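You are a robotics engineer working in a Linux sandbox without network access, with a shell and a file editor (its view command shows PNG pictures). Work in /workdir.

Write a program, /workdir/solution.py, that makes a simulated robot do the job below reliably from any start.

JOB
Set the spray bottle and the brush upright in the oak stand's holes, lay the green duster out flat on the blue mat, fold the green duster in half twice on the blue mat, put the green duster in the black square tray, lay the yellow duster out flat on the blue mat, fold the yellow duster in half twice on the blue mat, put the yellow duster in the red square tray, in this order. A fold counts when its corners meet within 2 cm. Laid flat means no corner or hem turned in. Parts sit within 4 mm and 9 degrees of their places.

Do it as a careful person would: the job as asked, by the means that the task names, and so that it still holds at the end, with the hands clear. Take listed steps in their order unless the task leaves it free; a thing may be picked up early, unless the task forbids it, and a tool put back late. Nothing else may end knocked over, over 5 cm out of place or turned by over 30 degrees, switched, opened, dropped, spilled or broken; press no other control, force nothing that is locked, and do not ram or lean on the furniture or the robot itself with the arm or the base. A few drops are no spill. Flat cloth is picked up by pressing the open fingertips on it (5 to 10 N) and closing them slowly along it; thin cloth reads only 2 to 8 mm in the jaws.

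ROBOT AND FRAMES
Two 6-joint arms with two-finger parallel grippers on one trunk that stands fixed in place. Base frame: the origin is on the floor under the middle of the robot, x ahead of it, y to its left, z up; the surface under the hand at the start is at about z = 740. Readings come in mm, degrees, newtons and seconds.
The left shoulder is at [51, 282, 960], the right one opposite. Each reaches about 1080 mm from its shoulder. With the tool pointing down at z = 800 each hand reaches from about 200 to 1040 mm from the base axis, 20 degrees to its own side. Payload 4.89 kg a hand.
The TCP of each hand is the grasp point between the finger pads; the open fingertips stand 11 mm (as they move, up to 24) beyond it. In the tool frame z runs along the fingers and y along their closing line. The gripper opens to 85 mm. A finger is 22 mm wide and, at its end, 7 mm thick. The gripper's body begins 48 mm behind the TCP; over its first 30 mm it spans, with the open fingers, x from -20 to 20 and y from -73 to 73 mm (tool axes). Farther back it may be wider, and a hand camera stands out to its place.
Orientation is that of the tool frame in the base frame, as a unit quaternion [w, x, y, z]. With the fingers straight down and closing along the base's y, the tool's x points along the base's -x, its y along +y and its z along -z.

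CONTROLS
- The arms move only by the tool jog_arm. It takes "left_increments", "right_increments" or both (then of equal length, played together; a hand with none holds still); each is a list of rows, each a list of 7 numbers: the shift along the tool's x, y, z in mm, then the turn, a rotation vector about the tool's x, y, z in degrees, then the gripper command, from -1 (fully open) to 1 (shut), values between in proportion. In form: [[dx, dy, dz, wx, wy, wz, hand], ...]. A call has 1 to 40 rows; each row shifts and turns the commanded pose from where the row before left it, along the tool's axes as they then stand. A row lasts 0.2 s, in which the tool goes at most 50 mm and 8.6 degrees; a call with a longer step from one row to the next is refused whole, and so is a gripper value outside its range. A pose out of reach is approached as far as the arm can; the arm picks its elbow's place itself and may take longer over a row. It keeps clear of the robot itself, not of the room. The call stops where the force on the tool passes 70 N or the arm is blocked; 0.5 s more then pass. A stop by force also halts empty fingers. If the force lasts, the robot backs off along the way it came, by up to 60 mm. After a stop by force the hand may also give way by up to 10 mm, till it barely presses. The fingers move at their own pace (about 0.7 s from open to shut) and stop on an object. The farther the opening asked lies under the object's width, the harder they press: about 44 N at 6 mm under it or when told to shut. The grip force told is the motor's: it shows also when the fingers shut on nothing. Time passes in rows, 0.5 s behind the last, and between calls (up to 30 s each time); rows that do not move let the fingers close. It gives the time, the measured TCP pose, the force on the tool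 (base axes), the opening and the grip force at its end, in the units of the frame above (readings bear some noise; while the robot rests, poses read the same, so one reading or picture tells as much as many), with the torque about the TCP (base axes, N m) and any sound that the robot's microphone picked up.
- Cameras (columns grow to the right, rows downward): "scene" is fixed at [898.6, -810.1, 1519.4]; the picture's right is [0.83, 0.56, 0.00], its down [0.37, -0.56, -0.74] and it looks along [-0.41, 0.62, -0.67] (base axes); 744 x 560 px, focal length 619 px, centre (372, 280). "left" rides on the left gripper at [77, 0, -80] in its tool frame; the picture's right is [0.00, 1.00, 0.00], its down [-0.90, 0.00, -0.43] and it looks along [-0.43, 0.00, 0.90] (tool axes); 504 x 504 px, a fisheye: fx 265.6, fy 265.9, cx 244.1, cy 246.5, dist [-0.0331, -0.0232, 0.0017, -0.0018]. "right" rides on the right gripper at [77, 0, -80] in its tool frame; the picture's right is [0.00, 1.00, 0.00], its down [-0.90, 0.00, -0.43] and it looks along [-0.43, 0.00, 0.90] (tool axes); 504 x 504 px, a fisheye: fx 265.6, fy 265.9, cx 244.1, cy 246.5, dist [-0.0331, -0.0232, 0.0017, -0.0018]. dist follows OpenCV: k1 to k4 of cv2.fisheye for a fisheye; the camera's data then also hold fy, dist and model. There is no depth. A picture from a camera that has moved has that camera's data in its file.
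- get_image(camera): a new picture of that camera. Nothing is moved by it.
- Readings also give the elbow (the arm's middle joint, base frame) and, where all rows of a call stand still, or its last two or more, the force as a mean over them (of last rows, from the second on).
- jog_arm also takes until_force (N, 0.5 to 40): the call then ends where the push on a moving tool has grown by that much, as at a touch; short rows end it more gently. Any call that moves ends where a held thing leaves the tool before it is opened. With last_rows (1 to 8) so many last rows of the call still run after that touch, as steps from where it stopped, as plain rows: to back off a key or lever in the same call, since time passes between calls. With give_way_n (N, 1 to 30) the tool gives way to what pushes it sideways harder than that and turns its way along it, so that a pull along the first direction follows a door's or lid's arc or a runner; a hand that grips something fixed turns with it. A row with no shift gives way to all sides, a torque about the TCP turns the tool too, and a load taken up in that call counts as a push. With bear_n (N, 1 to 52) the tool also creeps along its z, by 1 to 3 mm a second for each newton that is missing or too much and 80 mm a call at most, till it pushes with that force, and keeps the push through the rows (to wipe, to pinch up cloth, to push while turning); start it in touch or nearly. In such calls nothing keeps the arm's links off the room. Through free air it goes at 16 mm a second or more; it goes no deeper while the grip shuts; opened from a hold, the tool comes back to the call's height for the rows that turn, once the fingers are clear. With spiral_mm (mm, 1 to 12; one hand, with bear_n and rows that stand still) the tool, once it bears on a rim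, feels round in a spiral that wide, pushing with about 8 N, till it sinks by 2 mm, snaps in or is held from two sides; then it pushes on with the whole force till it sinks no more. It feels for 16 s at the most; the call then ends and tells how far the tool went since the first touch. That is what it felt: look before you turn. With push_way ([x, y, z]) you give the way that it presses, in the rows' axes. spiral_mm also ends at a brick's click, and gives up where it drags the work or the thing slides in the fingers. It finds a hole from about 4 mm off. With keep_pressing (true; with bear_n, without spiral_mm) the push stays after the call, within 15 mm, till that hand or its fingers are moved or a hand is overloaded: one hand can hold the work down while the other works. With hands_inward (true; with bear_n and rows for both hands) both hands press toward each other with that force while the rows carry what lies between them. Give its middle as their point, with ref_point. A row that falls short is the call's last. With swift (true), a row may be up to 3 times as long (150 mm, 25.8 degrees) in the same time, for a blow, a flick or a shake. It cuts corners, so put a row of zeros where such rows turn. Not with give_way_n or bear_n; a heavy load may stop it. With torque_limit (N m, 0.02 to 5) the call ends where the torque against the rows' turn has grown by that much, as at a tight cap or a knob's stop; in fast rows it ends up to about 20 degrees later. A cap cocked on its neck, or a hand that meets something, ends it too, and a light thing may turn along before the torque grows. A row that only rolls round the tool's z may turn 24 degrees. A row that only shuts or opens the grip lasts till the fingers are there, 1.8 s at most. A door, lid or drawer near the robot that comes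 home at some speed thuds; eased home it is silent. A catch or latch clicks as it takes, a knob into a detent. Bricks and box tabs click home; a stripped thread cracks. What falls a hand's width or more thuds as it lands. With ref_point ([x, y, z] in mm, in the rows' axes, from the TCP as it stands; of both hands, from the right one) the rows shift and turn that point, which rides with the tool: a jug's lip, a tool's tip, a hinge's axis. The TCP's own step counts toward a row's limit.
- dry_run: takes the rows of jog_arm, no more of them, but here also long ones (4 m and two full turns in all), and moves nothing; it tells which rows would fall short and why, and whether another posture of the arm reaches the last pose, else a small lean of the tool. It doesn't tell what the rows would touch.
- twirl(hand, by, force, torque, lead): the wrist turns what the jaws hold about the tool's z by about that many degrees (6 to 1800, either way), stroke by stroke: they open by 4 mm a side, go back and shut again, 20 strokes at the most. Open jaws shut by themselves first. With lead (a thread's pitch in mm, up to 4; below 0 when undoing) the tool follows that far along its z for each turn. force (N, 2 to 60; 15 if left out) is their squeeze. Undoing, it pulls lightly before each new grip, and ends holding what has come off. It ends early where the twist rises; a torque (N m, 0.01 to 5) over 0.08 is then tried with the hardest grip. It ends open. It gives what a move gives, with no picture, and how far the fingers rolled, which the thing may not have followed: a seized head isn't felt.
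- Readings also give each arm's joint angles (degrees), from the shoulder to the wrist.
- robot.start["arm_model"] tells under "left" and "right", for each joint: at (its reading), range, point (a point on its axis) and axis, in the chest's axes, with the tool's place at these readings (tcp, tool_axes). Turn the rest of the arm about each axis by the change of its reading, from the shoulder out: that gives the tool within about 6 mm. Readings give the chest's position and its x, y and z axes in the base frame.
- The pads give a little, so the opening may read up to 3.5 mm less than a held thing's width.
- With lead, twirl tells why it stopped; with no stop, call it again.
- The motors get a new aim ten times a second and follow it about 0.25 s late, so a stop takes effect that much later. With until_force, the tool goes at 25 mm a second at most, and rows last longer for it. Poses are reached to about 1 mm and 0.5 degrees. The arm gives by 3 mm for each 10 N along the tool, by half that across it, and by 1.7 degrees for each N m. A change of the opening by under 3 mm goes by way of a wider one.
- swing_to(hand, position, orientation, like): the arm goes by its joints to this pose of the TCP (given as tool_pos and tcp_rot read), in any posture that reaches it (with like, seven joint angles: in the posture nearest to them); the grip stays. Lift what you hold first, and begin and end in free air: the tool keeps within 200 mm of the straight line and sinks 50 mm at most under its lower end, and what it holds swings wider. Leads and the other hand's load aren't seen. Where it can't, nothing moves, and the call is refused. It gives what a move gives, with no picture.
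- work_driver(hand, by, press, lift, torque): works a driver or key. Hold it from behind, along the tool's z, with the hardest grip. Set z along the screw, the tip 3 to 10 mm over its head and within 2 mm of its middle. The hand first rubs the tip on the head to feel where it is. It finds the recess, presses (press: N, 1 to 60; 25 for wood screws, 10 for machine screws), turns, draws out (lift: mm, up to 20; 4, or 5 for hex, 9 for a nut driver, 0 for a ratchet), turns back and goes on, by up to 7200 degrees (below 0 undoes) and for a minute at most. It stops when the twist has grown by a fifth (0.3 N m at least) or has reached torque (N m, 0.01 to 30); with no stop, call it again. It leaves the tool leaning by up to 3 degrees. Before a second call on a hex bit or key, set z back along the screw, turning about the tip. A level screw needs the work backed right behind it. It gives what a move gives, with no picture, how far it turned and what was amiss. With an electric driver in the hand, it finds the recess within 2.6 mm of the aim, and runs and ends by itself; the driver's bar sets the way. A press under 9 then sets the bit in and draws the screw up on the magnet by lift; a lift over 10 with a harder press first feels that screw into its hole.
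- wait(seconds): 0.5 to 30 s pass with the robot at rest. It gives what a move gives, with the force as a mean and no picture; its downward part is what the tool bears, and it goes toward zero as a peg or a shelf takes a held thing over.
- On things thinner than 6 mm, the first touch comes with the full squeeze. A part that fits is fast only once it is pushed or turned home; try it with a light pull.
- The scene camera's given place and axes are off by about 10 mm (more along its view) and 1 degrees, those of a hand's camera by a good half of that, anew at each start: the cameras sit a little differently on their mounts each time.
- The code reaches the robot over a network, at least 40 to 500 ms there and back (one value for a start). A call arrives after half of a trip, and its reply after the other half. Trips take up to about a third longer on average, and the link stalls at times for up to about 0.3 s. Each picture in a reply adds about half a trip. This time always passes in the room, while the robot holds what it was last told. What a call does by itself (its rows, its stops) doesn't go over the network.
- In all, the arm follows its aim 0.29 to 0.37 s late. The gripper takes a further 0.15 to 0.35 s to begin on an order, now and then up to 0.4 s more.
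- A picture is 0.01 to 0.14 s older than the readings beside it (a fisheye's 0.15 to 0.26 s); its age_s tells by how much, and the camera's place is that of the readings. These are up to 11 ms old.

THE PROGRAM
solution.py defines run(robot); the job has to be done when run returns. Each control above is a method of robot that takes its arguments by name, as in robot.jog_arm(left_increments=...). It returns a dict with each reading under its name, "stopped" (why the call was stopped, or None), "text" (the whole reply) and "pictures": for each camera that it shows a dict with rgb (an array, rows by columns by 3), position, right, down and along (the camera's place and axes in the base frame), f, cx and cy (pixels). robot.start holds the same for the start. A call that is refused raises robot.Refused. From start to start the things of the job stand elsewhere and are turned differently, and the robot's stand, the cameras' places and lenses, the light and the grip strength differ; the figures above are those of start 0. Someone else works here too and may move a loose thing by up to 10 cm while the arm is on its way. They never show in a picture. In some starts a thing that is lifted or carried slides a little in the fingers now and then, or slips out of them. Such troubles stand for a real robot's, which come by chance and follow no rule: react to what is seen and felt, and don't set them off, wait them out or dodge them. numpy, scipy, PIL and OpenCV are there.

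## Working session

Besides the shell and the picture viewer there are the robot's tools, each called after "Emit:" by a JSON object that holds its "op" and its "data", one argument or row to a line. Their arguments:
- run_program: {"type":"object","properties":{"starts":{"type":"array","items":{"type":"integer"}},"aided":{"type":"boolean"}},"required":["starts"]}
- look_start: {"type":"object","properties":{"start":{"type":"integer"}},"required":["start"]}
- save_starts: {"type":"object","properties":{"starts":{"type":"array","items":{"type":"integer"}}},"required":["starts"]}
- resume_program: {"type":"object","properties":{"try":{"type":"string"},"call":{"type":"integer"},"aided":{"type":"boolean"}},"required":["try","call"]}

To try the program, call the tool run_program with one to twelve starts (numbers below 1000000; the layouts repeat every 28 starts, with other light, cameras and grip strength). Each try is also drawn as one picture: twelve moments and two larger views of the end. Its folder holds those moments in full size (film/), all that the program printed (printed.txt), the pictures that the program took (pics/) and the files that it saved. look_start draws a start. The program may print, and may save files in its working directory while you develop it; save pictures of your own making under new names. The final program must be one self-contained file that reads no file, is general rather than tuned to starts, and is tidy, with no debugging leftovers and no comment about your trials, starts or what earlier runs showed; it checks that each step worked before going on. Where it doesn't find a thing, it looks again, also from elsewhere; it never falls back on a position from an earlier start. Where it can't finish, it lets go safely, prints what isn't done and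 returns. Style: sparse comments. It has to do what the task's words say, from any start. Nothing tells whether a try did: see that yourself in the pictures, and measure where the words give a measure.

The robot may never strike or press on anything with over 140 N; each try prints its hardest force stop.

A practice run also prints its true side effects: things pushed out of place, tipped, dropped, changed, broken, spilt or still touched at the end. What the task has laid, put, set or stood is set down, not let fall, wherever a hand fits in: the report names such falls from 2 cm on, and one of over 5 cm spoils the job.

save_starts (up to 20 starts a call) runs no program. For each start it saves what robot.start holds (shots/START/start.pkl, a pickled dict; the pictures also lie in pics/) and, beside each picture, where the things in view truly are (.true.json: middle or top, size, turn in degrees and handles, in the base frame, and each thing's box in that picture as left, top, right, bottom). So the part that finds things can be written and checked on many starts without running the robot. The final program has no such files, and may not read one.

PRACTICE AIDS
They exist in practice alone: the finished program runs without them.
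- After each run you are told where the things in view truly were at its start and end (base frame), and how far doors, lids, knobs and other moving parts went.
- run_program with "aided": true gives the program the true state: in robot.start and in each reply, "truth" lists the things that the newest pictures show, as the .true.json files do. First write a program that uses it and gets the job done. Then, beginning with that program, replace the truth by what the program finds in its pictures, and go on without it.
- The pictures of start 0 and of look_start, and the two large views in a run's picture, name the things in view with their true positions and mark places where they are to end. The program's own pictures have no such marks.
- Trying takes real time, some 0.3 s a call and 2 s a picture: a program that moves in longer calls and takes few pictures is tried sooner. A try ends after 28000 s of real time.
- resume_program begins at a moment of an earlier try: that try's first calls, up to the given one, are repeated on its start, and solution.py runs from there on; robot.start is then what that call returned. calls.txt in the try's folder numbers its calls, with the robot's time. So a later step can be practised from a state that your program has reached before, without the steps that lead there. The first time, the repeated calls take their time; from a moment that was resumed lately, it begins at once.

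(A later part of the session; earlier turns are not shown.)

```bash
cd /workdir/dev; wc -l p*.py; cat p5_cloth.py
```

```text
  120 p1_base.py
  346 p2_vision.py
  101 p3_motion.py
  383 p4_items.py
  303 p4_items_old.py
  506 p5_cloth.py
   34 p6_run.py
    1 par.py
   16 pv.py
 1810 total
# ------------------------------------------------------------------ dusters

OVERHANG = 36.0  # of the packet over the table's edge, where it is gripped
VIEWS = {1: (750, 240), 2: (758, 195, "right")}  # by folds: the cloth's level, the lens over it, the hand
STAGGER = 8.0  # the first fold's shift to the right; the second fold's bend takes it up
FIRST_FOLD = SimpleNamespace(height=102.5, span=131.0, tolerance=2, gain=1.35, shorten=1.5, least=-5, tilt=30, rise=7)
SECOND_FOLD = SimpleNamespace(height=94.0, span=144.7, tolerance=2.3, gain=0.4, shorten=1.2, least=0, tilt=48, rise=0)


def jaws(hand, along):
    """Fingers down and closing along that line, the camera on the hand's outer or near side."""
    liked = -45 * SIDE[hand]
    return down(liked + wrap(heading(along) - 90 - liked, 180))


def reaching(hand, t, R, width=None, rows=1, limit=STRETCH):
    """A waypoint for the fingertips, leaning outward where the arm is too short."""
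    for a in range(0, 46, 2):
        Q = lean(R, unit(t[:2] - BASE[hand][:2]), a)
        if posture(hand, by_tips(t, Q), Q)[0] < limit:
            break
    return way(by_tips(t, Q), Q, width, rows)


def slanted(t, yaw, tilt, width, rows=1):
    """A waypoint for the right hand slanting along a heading as the arm allows, its lower fingertip at t."""
    options = []
    for change in sorted(range(-20, 13, 2), key=abs):
        R = lean(down(yaw + 90), toward(yaw), tilt + change)
        across, gap = R[:, 1] * np.sign(R[2, 1]), max(width, 8)
        p = t + across * gap / 2 - R[:, 2] * tip(gap)
        stretch, wrist = posture("right", p, R)
        strain = max(stretch - STRETCH, CRAMPED - dist(wrist[:2], BASE["right"][:2]), 0)
        options.append((strain, way(p, R, width, rows)))
    return min(options, key=lambda o: o[0])[1]


class Duster:
    """Lays out, folds and stows one duster."""

    def __init__(self, arms, bench, colour):
        self.arms, self.bench, self.colour, self.tray = arms, bench, colour, TRAYS[colour]
        self.place = bench.mat + [0, 330]
        self.taken = {}
        self.doubted = np.zeros(2)
        self.chance = np.random.default_rng(0)

    def leaning(self, hand, R, tips):
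        """The least lean about the closing line that gets the fingertips to those places, and what is still amiss."""
        def strain(p, Q):
            stretch, wrist = posture(hand, p, Q)
            wall = self.bench.mat[1] + WALL
            return max(stretch - STRETCH - 6, wrist[1] + 90 - wall, (p + Q @ LENS)[1] + 55 - wall, 0.0)

        options = [lean(R, unit(R[:2, 0]), a) for a in sorted(range(-35, 36, 5), key=abs)]
        strains = [max(strain(by_tips(t, Q), Q) for t in tips) for Q in options]
        return options[int(np.argmin(strains))], min(strains)

    def tips(self, hand):
        p, R = self.arms.pose(hand)
        return p - by_tips(np.zeros(3), R)

    def see(self, z=745.0, height=265.0, hand=None):
        arms, mat = self.arms, self.bench.mat
        tries = [(None, 0), (None, 0), (None, 70), (None, 140),
                 (mat + [0, 250], 170), (None, 70), (mat - [0, 300], 170), (None, 70)]
        for where, extra in tries:
            x, y = self.place if where is None else where
            y = min(y, mat[1] + WALL - 230)
            eye = hand or ("left" if y > mat[1] - 180 else "right")
            for pitch in range(0, 41, 4):
                lens = at([x - (height + extra) * np.tan(np.radians(pitch + 7)), y], z + height + extra)
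                R = lean(down(), toward(0), pitch)
                if posture(eye, lens - R @ LENS, R)[0] < STRETCH:
                    break
            arms.park(*set(HANDS) - {eye})
            arms.rise([eye], 860)
            sheet = find_sheet(arms.look_from(eye, lens, 0, pitch, 85), self.colour, [x, y], 420, z)
            if sheet:
                centred, self.place = dist(sheet.middle, self.place) < 70, sheet.middle
                if sheet.whole and (centred or extra) and where is None:
                    return sheet
        raise Unfinished(f"the {self.colour} duster was not found")

    def was_moved(self, sheet, view, p, z):
        """A close view may differ by the cloth's height alone, so each place is doubted only once."""
        if dist(sheet.middle, self.doubted) < 6 or not sheet.has_left(view, self.colour, p, z):
            return False
        log('MOVED')  #D
        self.doubted = sheet.middle
        return True

    def scoop(self, sheet, edges, width=36, depth=26, z=746.0, tilt=0.0, force=7, least=2.0):
        """Pinches up hems, each given by a point and the way into the cloth. The inner finger stays put."""
        arms, high, low = self.arms, {}, {}
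        arms.park(*set(HANDS) - set(edges))
        for h, (p, d) in edges.items():
            c = p + d * (depth - width / 2)
            R, _ = self.leaning(h, lean(jaws(h, d), d, tilt), [at(c, z + 45), at(c, z), at(p + d * depth, z)])
            over = by_tips(at(c, z + 60), R, width)
            halfway = at((over + arms.aim[h][0]) / 2, max(arms.aim[h][0][2] - 30, over[2] + 30))
            high[h] = [way(halfway, R, width), way(over), way(rows=2)]
            low[h] = by_tips(at(c, z + 12), R, width)
        arms.move(high)
        for h, (p, d) in edges.items():
            view = arms.look(h)
            if self.was_moved(sheet, view, p - d * 15, z):
                return False
            close = find_sheet(view, self.colour, p, 110, z)
            shift = np.clip((close.hem(p, d)[0] - sheet.hem(p, d)[0]) @ d, -5, 5) if close else 0
            log('HEM', h, round(shift, 1))  #D
            low[h] += at(d * shift, 0)
        arms.move({h: [way(p, rows=4), way()] for h, p in low.items()})
        arms.settle(low)
        arms.move({h: [way(rows=8)] for h in edges}, bear_n=force)
        jammed = arms.move({h: [way(arms.aim[h][0] + at(d * (width / 2 - 2), 0), width=0, rows=6), way(rows=3)]
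                            for h, (_, d) in edges.items()}, bear_n=force)
        self.taken = {h: (self.tips(h), arms.aim[h][1], -d) for h, (_, d) in edges.items()}
        log('PINCH', [arms.width(h) for h in edges])  #D
        if jammed or min(arms.width(h) for h in edges) < least:
            self.release({h: -d for h, (_, d) in edges.items()})
            return False
        return True

    def release(self, ways, gap=14.0, lift=70.0):
        """Opens by one finger only, the one that lies in the given direction, then lifts clear."""
        plans = {}
        for h, d in ways.items():
            t, R, width = self.tips(h) + at(d * gap / 2, 0), self.arms.aim[h][1], self.arms.width(h) + gap
            plans[h] = [reaching(h, t + at(d * on, up), R, width, rows)
                        for on, up, rows in ((0, 0, 4), (6, 25, 3), (6, lift, 3))]
            plans[h].append(way(plans[h][-1][0] + UP * 30, width=85, rows=4))
        self.arms.move(plans)
        self.taken = {}

    def recover(self):
        """After a stopped move, whichever hand still has the duster lays it down."""
        arms = self.arms
        holding = [h for h in HANDS if arms.aim[h][2] + 1 < arms.width(h) < 30 and arms.aim[h][2] < 9][:1]
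        for h in set(HANDS) - set(holding):
            arms.go(h, width=max(arms.width(h), 30), rows=3)
            arms.park(h)
        for h in holding:
            if h in self.taken:
                (t, R, outward), now = self.taken[h], self.tips(h)
                top = at((t + now) / 2, max(now[2], t[2] + min(dist(t, now) / 2, 100)))
                arms.move({h: [reaching(h, top, R), reaching(h, t + UP * 8, R)]}, step=20)
                self.release({h: outward})
            else:
                self.trail(h)

    # laying out

    def can_pinch(self, p):
        """Tells whether the fingers find level ground and room there."""
        bench = self.bench
        rims = [abs(d) if colour == self.tray else d for colour, d in bench.off_trays(p).items()]
        by_stand = bench.stand and dist(p, bench.stand[0]) < 120
        return p[0] > bench.front + 24 and min(rims + [60]) > 32 and not by_stand

    def ends(self, sheet, right, left, inward):
        along = unit(left - right)
        return {"left": sheet.hem(left - along * 22, inward), "right": sheet.hem(right + along * 22, inward)}

    def out_of_reach(self, edges):
        return any(self.leaning(h, jaws(h, d), [at(p, 790), at(p + d * 26, 746)])[1] for h, (p, d) in edges.items())

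    def long_side(self, sheet):
        """Two pinches on a straight side of the outline, best one between two square corners."""
        corners, found = sheet.polygon(), []
        steps = np.roll(corners, -1, 0) - corners
        skew = [abs(wrap(heading(b) - heading(a) - 90)) for a, b in zip(np.roll(steps, 1, 0), steps)]
        for i, (p, step) in enumerate(zip(corners, steps)):
            length, along = np.linalg.norm(step), unit(step)
            if length < 185 or abs(along[1]) < 0.72:
                continue
            for slide in {0, max(length - 260, 0)}:
                right, left = sorted((p + along * slide, p + along * min(slide + 260, length)), key=lambda q: q[1])
                edges = self.ends(sheet, right, left, perp(along))
                if all(self.can_pinch(q + d * 8) for q, d in edges.values()) and not self.out_of_reach(edges):
                    flaw = abs(length - 255) / 2 + skew[i] + skew[(i + 1) % len(skew)] + self.chance.normal(0, 20)
                    found.append((flaw, edges))
        return min(found, key=lambda f: f[0])[1] if found else None

    def draw_near(self, sheet):
        """The left hand draws the duster by its near hem to where both hands reach it."""
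        mat, (right, left) = self.bench.mat, sheet.near
        hem, inward = (right + left) / 2, -perp(unit(left - right))
        if not self.scoop(sheet, {"left": sheet.hem(hem, inward)}):
            return
        start, R, _ = self.taken.pop("left")
        goal = np.array([mat[0] - 165, hem[1] - min(0.3 * (hem[0] - mat[0] + 190), max(hem[1] - mat[1] - 290, 0))])
        marks = [start + at(-inward * 20, 15), at(goal + [25, 0], 765), at(goal, 753)]
        self.place = goal + [110, 0]
        self.arms.move({"left": [way(by_tips(t, Q), Q) for t, Q in zip(marks, (R, down(-90), down(-90)))]}, step=20)
        self.release({"left": toward(180)})

    def spread(self, sheet, edges, farther=0.0):
        """Lifts the duster by two corners till it hangs, and lays it away from the robot onto the mat."""
        arms, mat = self.arms, self.bench.mat
        if not self.scoop(sheet, edges):
            return
        t, R = ({h: self.taken[h][i] for h in HANDS} for i in (0, 1))
        half, edge = dist(t["left"], t["right"]) / 2 - 1, mat[0] - self.bench.half[0]
        aside = np.clip(max(680 - mat[0], 0) / 5 - mat[1] / 4, -18, 10)
        hem = np.array([np.clip(600, edge + 14, edge + 45), mat[1] + aside])
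        sway = unit(hem - (t["left"] + t["right"])[:2] / 2)[1]

        def over_mat(h, dx, z):
            return reaching(h, at(hem + [dx + farther * (dx + 75) / 300, SIDE[h] * half], z), down(-90 * SIDE[h]))

        arms.move({h: [way(by_tips(t[h] + [2, -SIDE[h], 40], R[h]), rows=4)] for h in HANDS})
        self.taken, self.place = {}, hem + [125 + farther / 2, 0]
        arms.move({h: [way(by_tips(t[h] + [30, sway * dy - SIDE[h], dz], R[h])) for dy, dz in ((60, 150), (140, 250))]
                   + [over_mat(h, -75, 990), way(rows=4)] for h in HANDS}, step=25)
        arms.move({h: [over_mat(h, dx, z) for dx, z in ((-55, 964), (10, 941), (125, 848), (193, 780), (224, 754))]
                   + [way(rows=2)] for h in HANDS}, step=15)
        self.release({h: toward(0) for h in HANDS})

    def trail(self, hand):
        """Lets the duster hang from one hand and trails it slantwise across the mat."""
        arms, d = self.arms, toward(56 * SIDE[hand])
        start = self.bench.mat + [70 - self.bench.half[0], -140 * SIDE[hand]]
        R, t = jaws(hand, d), self.tips(hand)
        self.taken, self.place = {}, start + d * 180
        arms.move({hand: [reaching(hand, at(t, max(t[2], 900)), arms.aim[hand][1]),
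                          reaching(hand, at((t[:2] + start) / 2, 1080), R),
                          reaching(hand, at(start - d * 40, 1110), R), way(rows=5)]}, step=30)
        marks = ((-30, 1070), (40, 1020), (200, 870), (300, 780), (335, 756))
        arms.move({hand: [reaching(hand, at(start + d * s, z), R) for s, z in marks] + [way(rows=2)]}, step=20)
        self.release({hand: d})

    def shake_out(self, sheet):
        """Takes the duster up by one of its points, or else by its middle."""
        spots = [(dist(p, sheet.centre), p, sheet.inward(p)) for p in sheet.polygon()]
        spots += [(-100, (p + sheet.centre * k) / (1 + k), unit(sheet.centre - p))
                  for p in sheet.rim[::40] for k in (0, 1, 9)]
        spots = [(worth + self.chance.normal(0, 30), p, d) for worth, p, d in spots if self.can_pinch(p + d * 10)]
        if not spots:
            raise Unfinished(f"the {self.colour} duster lies where it cannot be pinched")
        _, p, d = max(spots, key=lambda s: s[0])
        hand = min(HANDS, key=lambda h: posture(h, at(p, 770), down())[0])
        if self.scoop(sheet, {hand: (p, d)}, 40, 30, 750, force=8):
            self.trail(hand)

    def is_flat(self, sheet):
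        return sheet.sides.min() > 246 and sheet.dent < 12.5 and sheet.blunt < 25 and sheet.area > 63500

    def is_taut(self, sheet):
        return sheet.sides[::2].mean() > 252.8 and abs(sheet.yaw) < 4 and -10 < sheet.shear < 2

    def is_placed(self, sheet):
        offsets = sheet.corners - self.bench.mat
        return (box_distance(offsets, *self.bench.half).max() < -3 and abs(sheet.yaw) < 10
                and sheet.corners[:, 0].max() < max(925, self.bench.mat[0] + 80))

    def lay_flat(self):
        spreads, widest = 0, 0
        for _ in range(30):
            sheet = self.see()
            note("sheet", self.colour, sheet)  #D
            flat = self.is_flat(sheet)
            if flat and self.is_placed(sheet) and (self.is_taut(sheet) or spreads > 2):
                return sheet
            spreads, widest = (0 if sheet.area > widest + 4000 else spreads + 1), max(widest, sheet.area)
            right, left = sheet.near
            edges = self.ends(sheet, right, left, -perp(unit(left - right)))
            usual = (232 < dist(right, left) < 275 and sheet.area > 41000 and abs(unit(left - right)[1]) > 0.72
                     and all(self.can_pinch(p + d * 8) for p, d in edges.values()))
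            edges = edges if usual else self.long_side(sheet)
            try:
                if not edges or spreads > (7 if flat else 3 if usual else 1):
                    spreads, widest = 0, 0
                    self.shake_out(sheet)
                elif self.out_of_reach(edges):
                    self.draw_near(sheet)
                else:
                    self.spread(sheet, edges, 0 if usual else 80)
            except Blocked:
                log('BLOCKED', sys.exc_info()[1])  #D
                self.recover()
        raise Unfinished(f"the {self.colour} duster does not lie flat")

    # folding

    def crease(self, hand, corner, onward, outward):
        """How far the lower hem has slid beside the hand, and the crease's distance from that hem."""
        chart = Chart(self.arms.look(hand), corner - onward * 60, 130, 746)
        rim = np.vstack([np.zeros((0, 2))] + chart.shapes(tidy(chart.mask(self.colour), 2, 2)))
        ahead, inside = (rim - corner) @ onward, (corner - rim) @ outward
        hem, back = ahead[(inside < 22) & (abs(ahead) < 40)], ahead[(abs(inside - 20) < 8) & (ahead < -85)]
        if not (len(hem) and len(back)):
            return 0.0, np.inf
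        return np.percentile(hem, 95), np.percentile(hem, 95) - np.median(back[back < back.min() + 7])

    def carry_over(self, goals, onward, fold, longer=0.0):
        """Carries the hems over, anew till the crease is in the middle. A goal is an end, a corner and its side."""
        arms = self.arms

        def arc(h, angles):
            start, R, _ = self.taken[h]
            start, spin = start + at(onward * slid[h], 0), rotvec(R.T @ jaws(h, onward))
            on = slid[h] - fold.shorten * extra - SIDE[h] * twist
            end = goals[h][0] + at(onward * on - perp(onward) * twist, 0)
            return [reaching(h, start + (end - start) * (1 - np.cos(a)) / 2 + UP * (fold.height - extra) * np.sin(a),
                             R @ turn(spin * min(1, a / 2)), limit=STRETCH + 4) for a in np.radians(angles)]

        slid, extra, twist, first, span = dict.fromkeys(goals, 0.0), 0.0, 0.0, 12, fold.span + longer
        for attempt in range(5):
            arms.move({h: arc(h, np.arange(first, 181, 12)) + [way(rows=2)] for h in goals})
            slides, lengths = zip(*[self.crease(h, corner, onward, side) for h, (_, corner, side) in goals.items()])
            miss, slant, ease = span - np.mean(lengths), lengths[-1] - lengths[0], attempt * 0.7
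            log('CREASE', f'e{extra:.1f}t{twist:.0f}', np.round(slides).astype(int), np.round(span - np.array(lengths), 1))  #D
            lost = not (-13 < miss < 16 and abs(slant) < 18)
            even = abs(slant - 1.5) < 6.5 + ease and span - min(lengths) < 4.2 + ease
            miss = max(miss, fold.least - extra)
            if even and not lost and abs(miss) < fold.tolerance + ease:
                return self.lay_down(goals, onward, fold)
            if lost or attempt == 4:
                break
            arms.move({h: arc(h, np.arange(168, 59, -12)) for h in goals})
            slid, extra, first = dict(zip(goals, slides)), extra + miss * fold.gain / (1 + attempt / 2), 60
            twist = min(twist + 0.6 * (slant - np.clip(slant, -2, 5)), 2.5)
        arms.move({h: arc(h, np.arange(168, 0, -12)) + arc(h, [4]) for h in goals})
        return self.release({h: -onward for h in goals})

    def lay_down(self, hands, onward, fold, gap=30.0):
        """Tips the held hems over toward the lower ones, and draws the fingers off them."""
        plans = {}
        for h in hands:
            end, width = self.tips(h) + UP * fold.rise, self.arms.width(h) + gap
            for a in np.arange(fold.tilt, -1, -2.0):
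                R = lean(jaws(h, onward), -onward, a)
                if posture(h, by_tips(end, R), R)[0] < STRETCH + 4:
                    break
            t = end + at(onward * gap / 2, gap * np.sin(np.radians(a)) / 2 + 3)
            plans[h] = [reaching(h, end, R, None, 4, STRETCH + 4)]
            plans[h] += [reaching(h, t + at(onward * on, up), R, width, rows, STRETCH + 4)
                         for on, up, rows in ((0, 0, 5), (15, 25, 3), (15, 70, 2))]
            plans[h].append(way(width=70, rows=3))
        self.arms.move(plans)
        P['laid'] = 1  #D
        self.taken = {}

    def fold_first(self, sheet):
        """Both hands bring the far hem onto the near one."""
        c = sheet.corners
        far, near = unit(c[2] - c[1]), unit(c[3] - c[0])
        edges = {"left": sheet.hem(c[2] - far * 19, perp(far)), "right": sheet.hem(c[1] + far * 19, perp(far))}
        if not self.scoop(sheet, edges, width=30, depth=19.5):
            return
        half = dist(self.tips("left"), self.tips("right")) / 2
        middle = (c[0] + c[3]) / 2 - near * (STAGGER + min(0, 1 - sheet.shear))
        short = {h: 19 + SIDE[h] * 3 + (self.tips(h)[:2] - c[1]) @ perp(far) for h in HANDS}
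        goals = {h: (at(middle + near * SIDE[h] * half - perp(near) * short[h], MAT + 20), corner, near * SIDE[h])
                 for h, corner in zip(HANDS, (c[3], c[0]))}
        P['laid'] = 0  #D
        self.carry_over(goals, perp(near), FIRST_FOLD)
        if P['laid']: both(self.arms, c)  #D
        self.place = (c[0] + c[3]) / 2 - perp(near) * 62

    def fold_second(self, sheet):
        """The left hand brings both layers of the left end onto the right end."""
        c = sheet.corners
        along = unit(c[1] - c[2])
        hem = sheet.hem(c[3] + perp(along) * 50, along)
        room = self.bench.mat[1] + self.bench.half[1] - hem[0][1]  # the outer finger has to stand on the mat
        width = 28 + np.clip(room - 4, 3, 11)
        if not self.scoop(sheet, {"left": hem}, width, depth=28, z=750, tilt=10, force=9, least=4):
            return
        t, skew = self.tips("left")[:2], np.clip(0.4 * (7 - sheet.shear), 0, 4)
        end = t + along * (2 * (sheet.centre - t) @ along - 7 - skew) - perp(along) * 2
        self.carry_over({"left": (at(end, MAT + 28), c[0], -perp(along))}, along, SECOND_FOLD, skew)
        self.place = sheet.centre + along * 62

    def pat(self, sheet):
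        """Flattens the top hem where it was pinched."""
        arms, R, along = self.arms, down(sheet.yaw), toward(sheet.yaw)
        spot = sheet.corners[0] + along * 48 + perp(along) * 17
        arms.move({"right": [way(by_tips(at(spot, z), R), R, 0, rows) for z, rows in ((830, 1), (790, 1), (764, 5))]})
        arms.move({"right": [way(rows=8)]}, bear_n=10)
        arms.go("right", arms.aim["right"][0] + UP * 60, rows=6)

    # stowing

    def find_tray(self):
        bench = self.bench
        bench.trays[self.tray] = None
        for _ in bench.survey():
            if bench.trays[self.tray]:
                near = bench.trays[self.tray][0]
                view = self.arms.look_from("right", at(near - [25, 0], 1000))
                bench.trays[self.tray] = find_tray(view, self.tray, near, 220, bench.front)
            if bench.trays[self.tray]:
                return
        raise Unfinished(f"the {self.tray} tray was not found")

    def push_out(self, sheet, by):
        """Pushes the packet from behind, toward the table's front edge."""
        arms, R, y = self.arms, down(), sheet.centre[1]
        start, end = sheet.rim[:, 0].max() + 22, sheet.corners[1:3, 0].mean() + 11 - by

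        def fingers(x, z):
            return way(by_tips(at([x, y], z), R, 80), R, 80)

        arms.move({"right": [fingers(start, 860), fingers(start, 815), way(rows=2)]})
        if self.was_moved(sheet, arms.look("right"), sheet.corners[1], 758):
            return
        arms.move({"right": [fingers(start, 772), way(rows=2)]})
        if not arms.move({"right": [fingers(start, MAT + 4)]}, step=5, until_force=5):
            arms.move({"right": [fingers(start, MAT + 4), fingers(end, MAT + 4), fingers(end + 12, MAT + 8)]}, step=8)
            self.place = sheet.centre - [by, 0]

    def clamp(self, held):
        """Grips all four corners from above and below, where they stand out over the table's edge."""
        arms = self.arms

        def path(*marks):
            return {"right": [slanted(at(held + toward(45) * d, z), 45, 40, *grip) for d, z, *grip in marks]}

        arms.move(path((-54, 850, 85, 1), (-54, 716, 85, 5), (-3, 718, 85, 5),
                       (-1, 738, 45, 4), (0, 744, 14, 5), (0, 744, 0, 5)))
        log('PINCH', [arms.width("right")])  #D
        if arms.width("right") > 6:
            return True
        arms.move(path((-3, 730, 60, 4), (-54, 716, 85, 4)))
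        return False

    def stow(self, sheet):
        """Takes the packet by its corners at the table's edge and trails it into the tray along its diagonal."""
        arms, front, tray = self.arms, self.bench.front, self.bench.trays[self.tray]
        depth, back = sheet.sides[::2].mean(), sheet.corners[1:3, 0].mean()
        if back - depth > front:
            self.pat(sheet)
            if P.get('oblique'): above(self.arms, sheet.corners[0], self.colour[0] + ' mat', sheet.yaw, 1)  #D
        if back - depth > front - OVERHANG + 7:
            self.push_out(sheet, back - depth - front + OVERHANG + 3)
            return
        held = np.array([front - 13, sheet.corners[0][1] + 29])
        if not self.clamp(held):
            return
        middle = local(np.array([back - depth / 2, sheet.centre[1]]), held, 45)
        lift = ((6, 775), (35, 825), (80, 875), (110, 930))
        plan = [slanted(at(held + toward(45) * d, z), 45, 40, 0) for d, z in lift]

        def in_tray(d, z, tilt, width=0, rows=1):
            inward = toward(tray[1] - 45)
            t = tray[0] + inward * (d + 11 - middle[0]) - perp(inward) * middle[1]
            return slanted(at(t, z), tray[1] - 45, tilt, width, rows)

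        for last in (False, False, True):
            arms.move({"right": plan + [in_tray(122, 925, 40), way(rows=2)]}, step=15)
            seen, plan = find_tray(arms.look("right"), self.tray, tray[0], 260, front, self.colour), []
            log('TRAY', tray, seen)  #D
            if last or not seen or not 8 < dist(seen[0], tray[0]) < 125:
                break
            tray = seen
        self.place, self.bench.trays[self.tray] = tray[0], tray
        lay = ((119, 880, 40), (85, 842, 40), (52, 805, 40), (24, 774, 38), (0, 752, 35))
        leave = ((0, 752, 35, 35, 4), (-20, 765, 35, 35, 4), (-30, 802, 35, 35, 3), (-30, 862, 35, 85, 4))
        arms.move({"right": [in_tray(*mark) for mark in lay] + [way(rows=2)]}, step=15)
        arms.move({"right": [in_tray(*mark) for mark in leave]})
        if P.get('oblique'): above(arms, tray[0] - toward(tray[1] - 45) * 88, self.colour[0] + ' tray', tray[1] - 80, 1)  #D

    # the whole course

    def is_folded(self, sheet, folds):
        """A layer whose corner misses by much makes the outline that much longer."""
        ends, edges = sheet.sides[::2], sheet.sides[1::2]
        if folds == 1:
            halved = 110 < ends.min() and ends.max() < 140 and edges.min() > 242 and 31000 < sheet.area < 35500
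            return halved and abs(sheet.yaw) < 30
        quartered = 105 < sheet.sides.min() and sheet.sides.max() < 150 and 15000 < sheet.area < 19800
        return quartered and abs(sheet.yaw) < 25 and sheet.centre[1] > self.bench.mat[1] - 150

    def is_stowed(self, sheet):
        tray = self.bench.trays.get(self.tray)
        return tray and box_distance(local(sheet.rim, *tray), 85, 85).max() < 6 and 15000 < sheet.area < 22000

    def finish(self):
        """Looks after every step, and goes on from the state that the duster is really in."""
        folds, sheet = 0, None
        for _ in range(20):
            try:
                if folds == 0:
                    self.fold_first(self.lay_flat())
                elif folds == 1:
                    self.fold_second(sheet)
                else:
                    self.stow(sheet)
            except Blocked:
                log('BLOCKED', sys.exc_info()[1])  #D
                self.recover()
            was = folds  #D
            if folds == 1:
                self.find_tray()
            possible, folds = {0: [1], 1: [2, 1], 2: [2]}[folds], 0
            for n in possible:
                sheet = self.see(*VIEWS[n])
                note('stow' if self.is_stowed(sheet) else 'pushed' if was == 2 else f'fold{n}', self.colour, sheet)  #D
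                if n == 2 and self.is_stowed(sheet):
                    return
                if self.is_folded(sheet, n):
                    folds = n
                    break
        raise Unfinished(f"the {self.colour} duster did not get folded and stowed")
```

```bash
cd /workdir/dev; cat p6_run.py; cat fin.sh mk.sh; cat m_x.py; cat m_all.py; cat sig.py; cat sum.sh
```

```text
# ----------------------------------------------------------------- the job

def withdraw(arms):
    """Sets down whatever a hand still holds, and takes both hands clear."""
    for hand in HANDS:
        try:
            if arms.aim[hand][2] + 1.5 < arms.width(hand):
                arms.go(hand, at(arms.aim[hand][0], TABLE + 26), step=5, until_force=4)
                arms.go(hand, width=min(arms.width(hand) + 20, 85), rows=4)
            arms.park(hand)
        except (Blocked, arms.robot.Refused) as trouble:
            print(f"The {hand} hand could not be taken clear: {trouble}")


def run(robot):
    robot = Spy(robot); setup(robot)  #D
    arms = Arms(robot)
    to_do = [f"set the {name} in the stand" for name in ITEMS]
    to_do += [f"lay out and fold the {colour} duster and put it in the {tray} tray" for colour, tray in TRAYS.items()]
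    try:
        bench = Bench(arms)
        seating = Seating(arms, bench)
        for name in ITEMS:
            if P.get('skip'): break  #D
            seating.seat(name)
            to_do.pop(0)
        for colour in TRAYS:
            if P.get('items'): break  #D
            Duster(arms, bench, colour).finish()
            to_do.pop(0)
    except Exception as trouble:
        import traceback; log('FAIL', traceback.format_exc())  #D
        print(f"Stopped: {trouble}. Not done: {'; '.join(to_do)}.")
    withdraw(arms)
cd /workdir/dev; python3 - <<'X'
import re
parts=[open(f).read().strip('\n') for f in 'p1_base.py p2_vision.py p3_motion.py p4_items.py p5_cloth.py p6_run.py'.split()]
parts=['\n'.join(l for l in p.split('\n') if not l.rstrip().endswith('#D')).strip('\n') for p in parts]
s='\n\n\n'.join(parts)+'\n'
assert not re.search(r"\bP[\[.]|(?<![.\w])log\(|open\(",s)
open('final.py','w').write(s); exec(s,{})
print(len(s.split('\n')),'lines; long:',[(i+1,len(l)) for i,l in enumerate(s.split('\n')) if len(l)>120])
X
cd /workdir/dev; cat p1_base.py par.py p2_vision.py p3_motion.py p4_items.py p5_cloth.py p6_run.py dbg.py $1 > ../solution.py; python3 -c "exec(open(\"../solution.py\").read())"; date

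def setup(robot): P.update(oblique=1, skip=1)

def setup(robot): P.update(oblique=1)
import glob,re,sys,numpy as np,os
np.set_printoptions(precision=1,suppress=True,linewidth=220)
R=[]
def vec(l,k): return [float(x) for x in re.search(k+r' \[(.*?)\]',l).group(1).split()]
def num(l,k): return float(re.search(k+r' (\S+)',l).group(1))
for d in sorted(sum([glob.glob('/workdir/runs/'+p) for p in sys.argv[1:]],[])):
    if not os.path.exists(d+'/log.txt'): continue
    r={}
    for l in open(d+'/log.txt'):
        if l.startswith('NOTE'):
            tag=l.split()[1]
            if tag=='sheet': r=dict(name=d.split('/')[-1].replace('_start','-')[1:]+l.split()[2][0],c1=[],c2=[])
            if tag=='fold1': r['c2']=[]
            s=vec(l,'sides'); z=vec(l,'size')
            r.update({tag+k:v for k,v in dict(s0=s[0],s1=s[1],s2=s[2],s3=s[3],z0=z[0],z1=z[1],area=num(l,'area')/100,blunt=num(l,'blunt'),dent=num(l,'dent'),shear=num(l,'shear')).items()})
            if tag=='stow' and r['c1'] and r['c2']:
                a,b=r['c1'][0],r['c1'][-1]
                r.update(first1max=max(a[2:]),first1min=min(a[2:]),e1=b[0],tw=b[1],lastL=b[2],lastR=b[3],first2=r['c2'][0][2],last2=r['c2'][-1][2],e2=r['c2'][-1][0]); R.append(r)
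        elif l.startswith('CREASE'):
            e,t=map(float,re.match(r'CREASE e(\S+)t(\S+)',l).groups()); m=[float(x) for x in re.findall(r'\[(.*?)\]',l)[1].split()]
            r['c1' if len(m)==2 else 'c2'].append([e,t]+m)
        elif l.startswith('HEM') and tag=='fold1': r['hem2']=float(l.split()[2])
print(len(R))
for k in 'sheets0 sheets1 sheets2 sheetarea sheetblunt sheetshear first1max first1min e1 tw lastL lastR fold1z0 fold1s3 fold1area fold1blunt fold1shear hem2 first2 last2 e2 fold2s1 fold2s3 fold2z0 fold2z1 fold2area fold2blunt'.split():
    S=sorted((r[k],r['name']) for r in R if k in r); f=lambda L:' '.join(f'{v:g}({n})' for v,n in L)
    print(k,f(S[:4]),'..',S[len(S)//10][0],S[len(S)//2][0],S[-len(S)//10][0],'..',f(S[-5:]))
cd /workdir/runs; for d in $*; do echo -n "$d: "; grep -E "^NOTE|^CREASE|BLOCKED|MOVED|SOUND|FAIL|^SPOT|its limit" $d/log.txt | sed -E 's/ c \[\[.*//; s/NOTE //; s/CREASE //; s/ green//; s/ yellow//; s/^SPOT.*/o/; s/^sheet/s/' | cut -c1-120 | tr '\n' ';'; echo; cat $d/printed.txt; done
```

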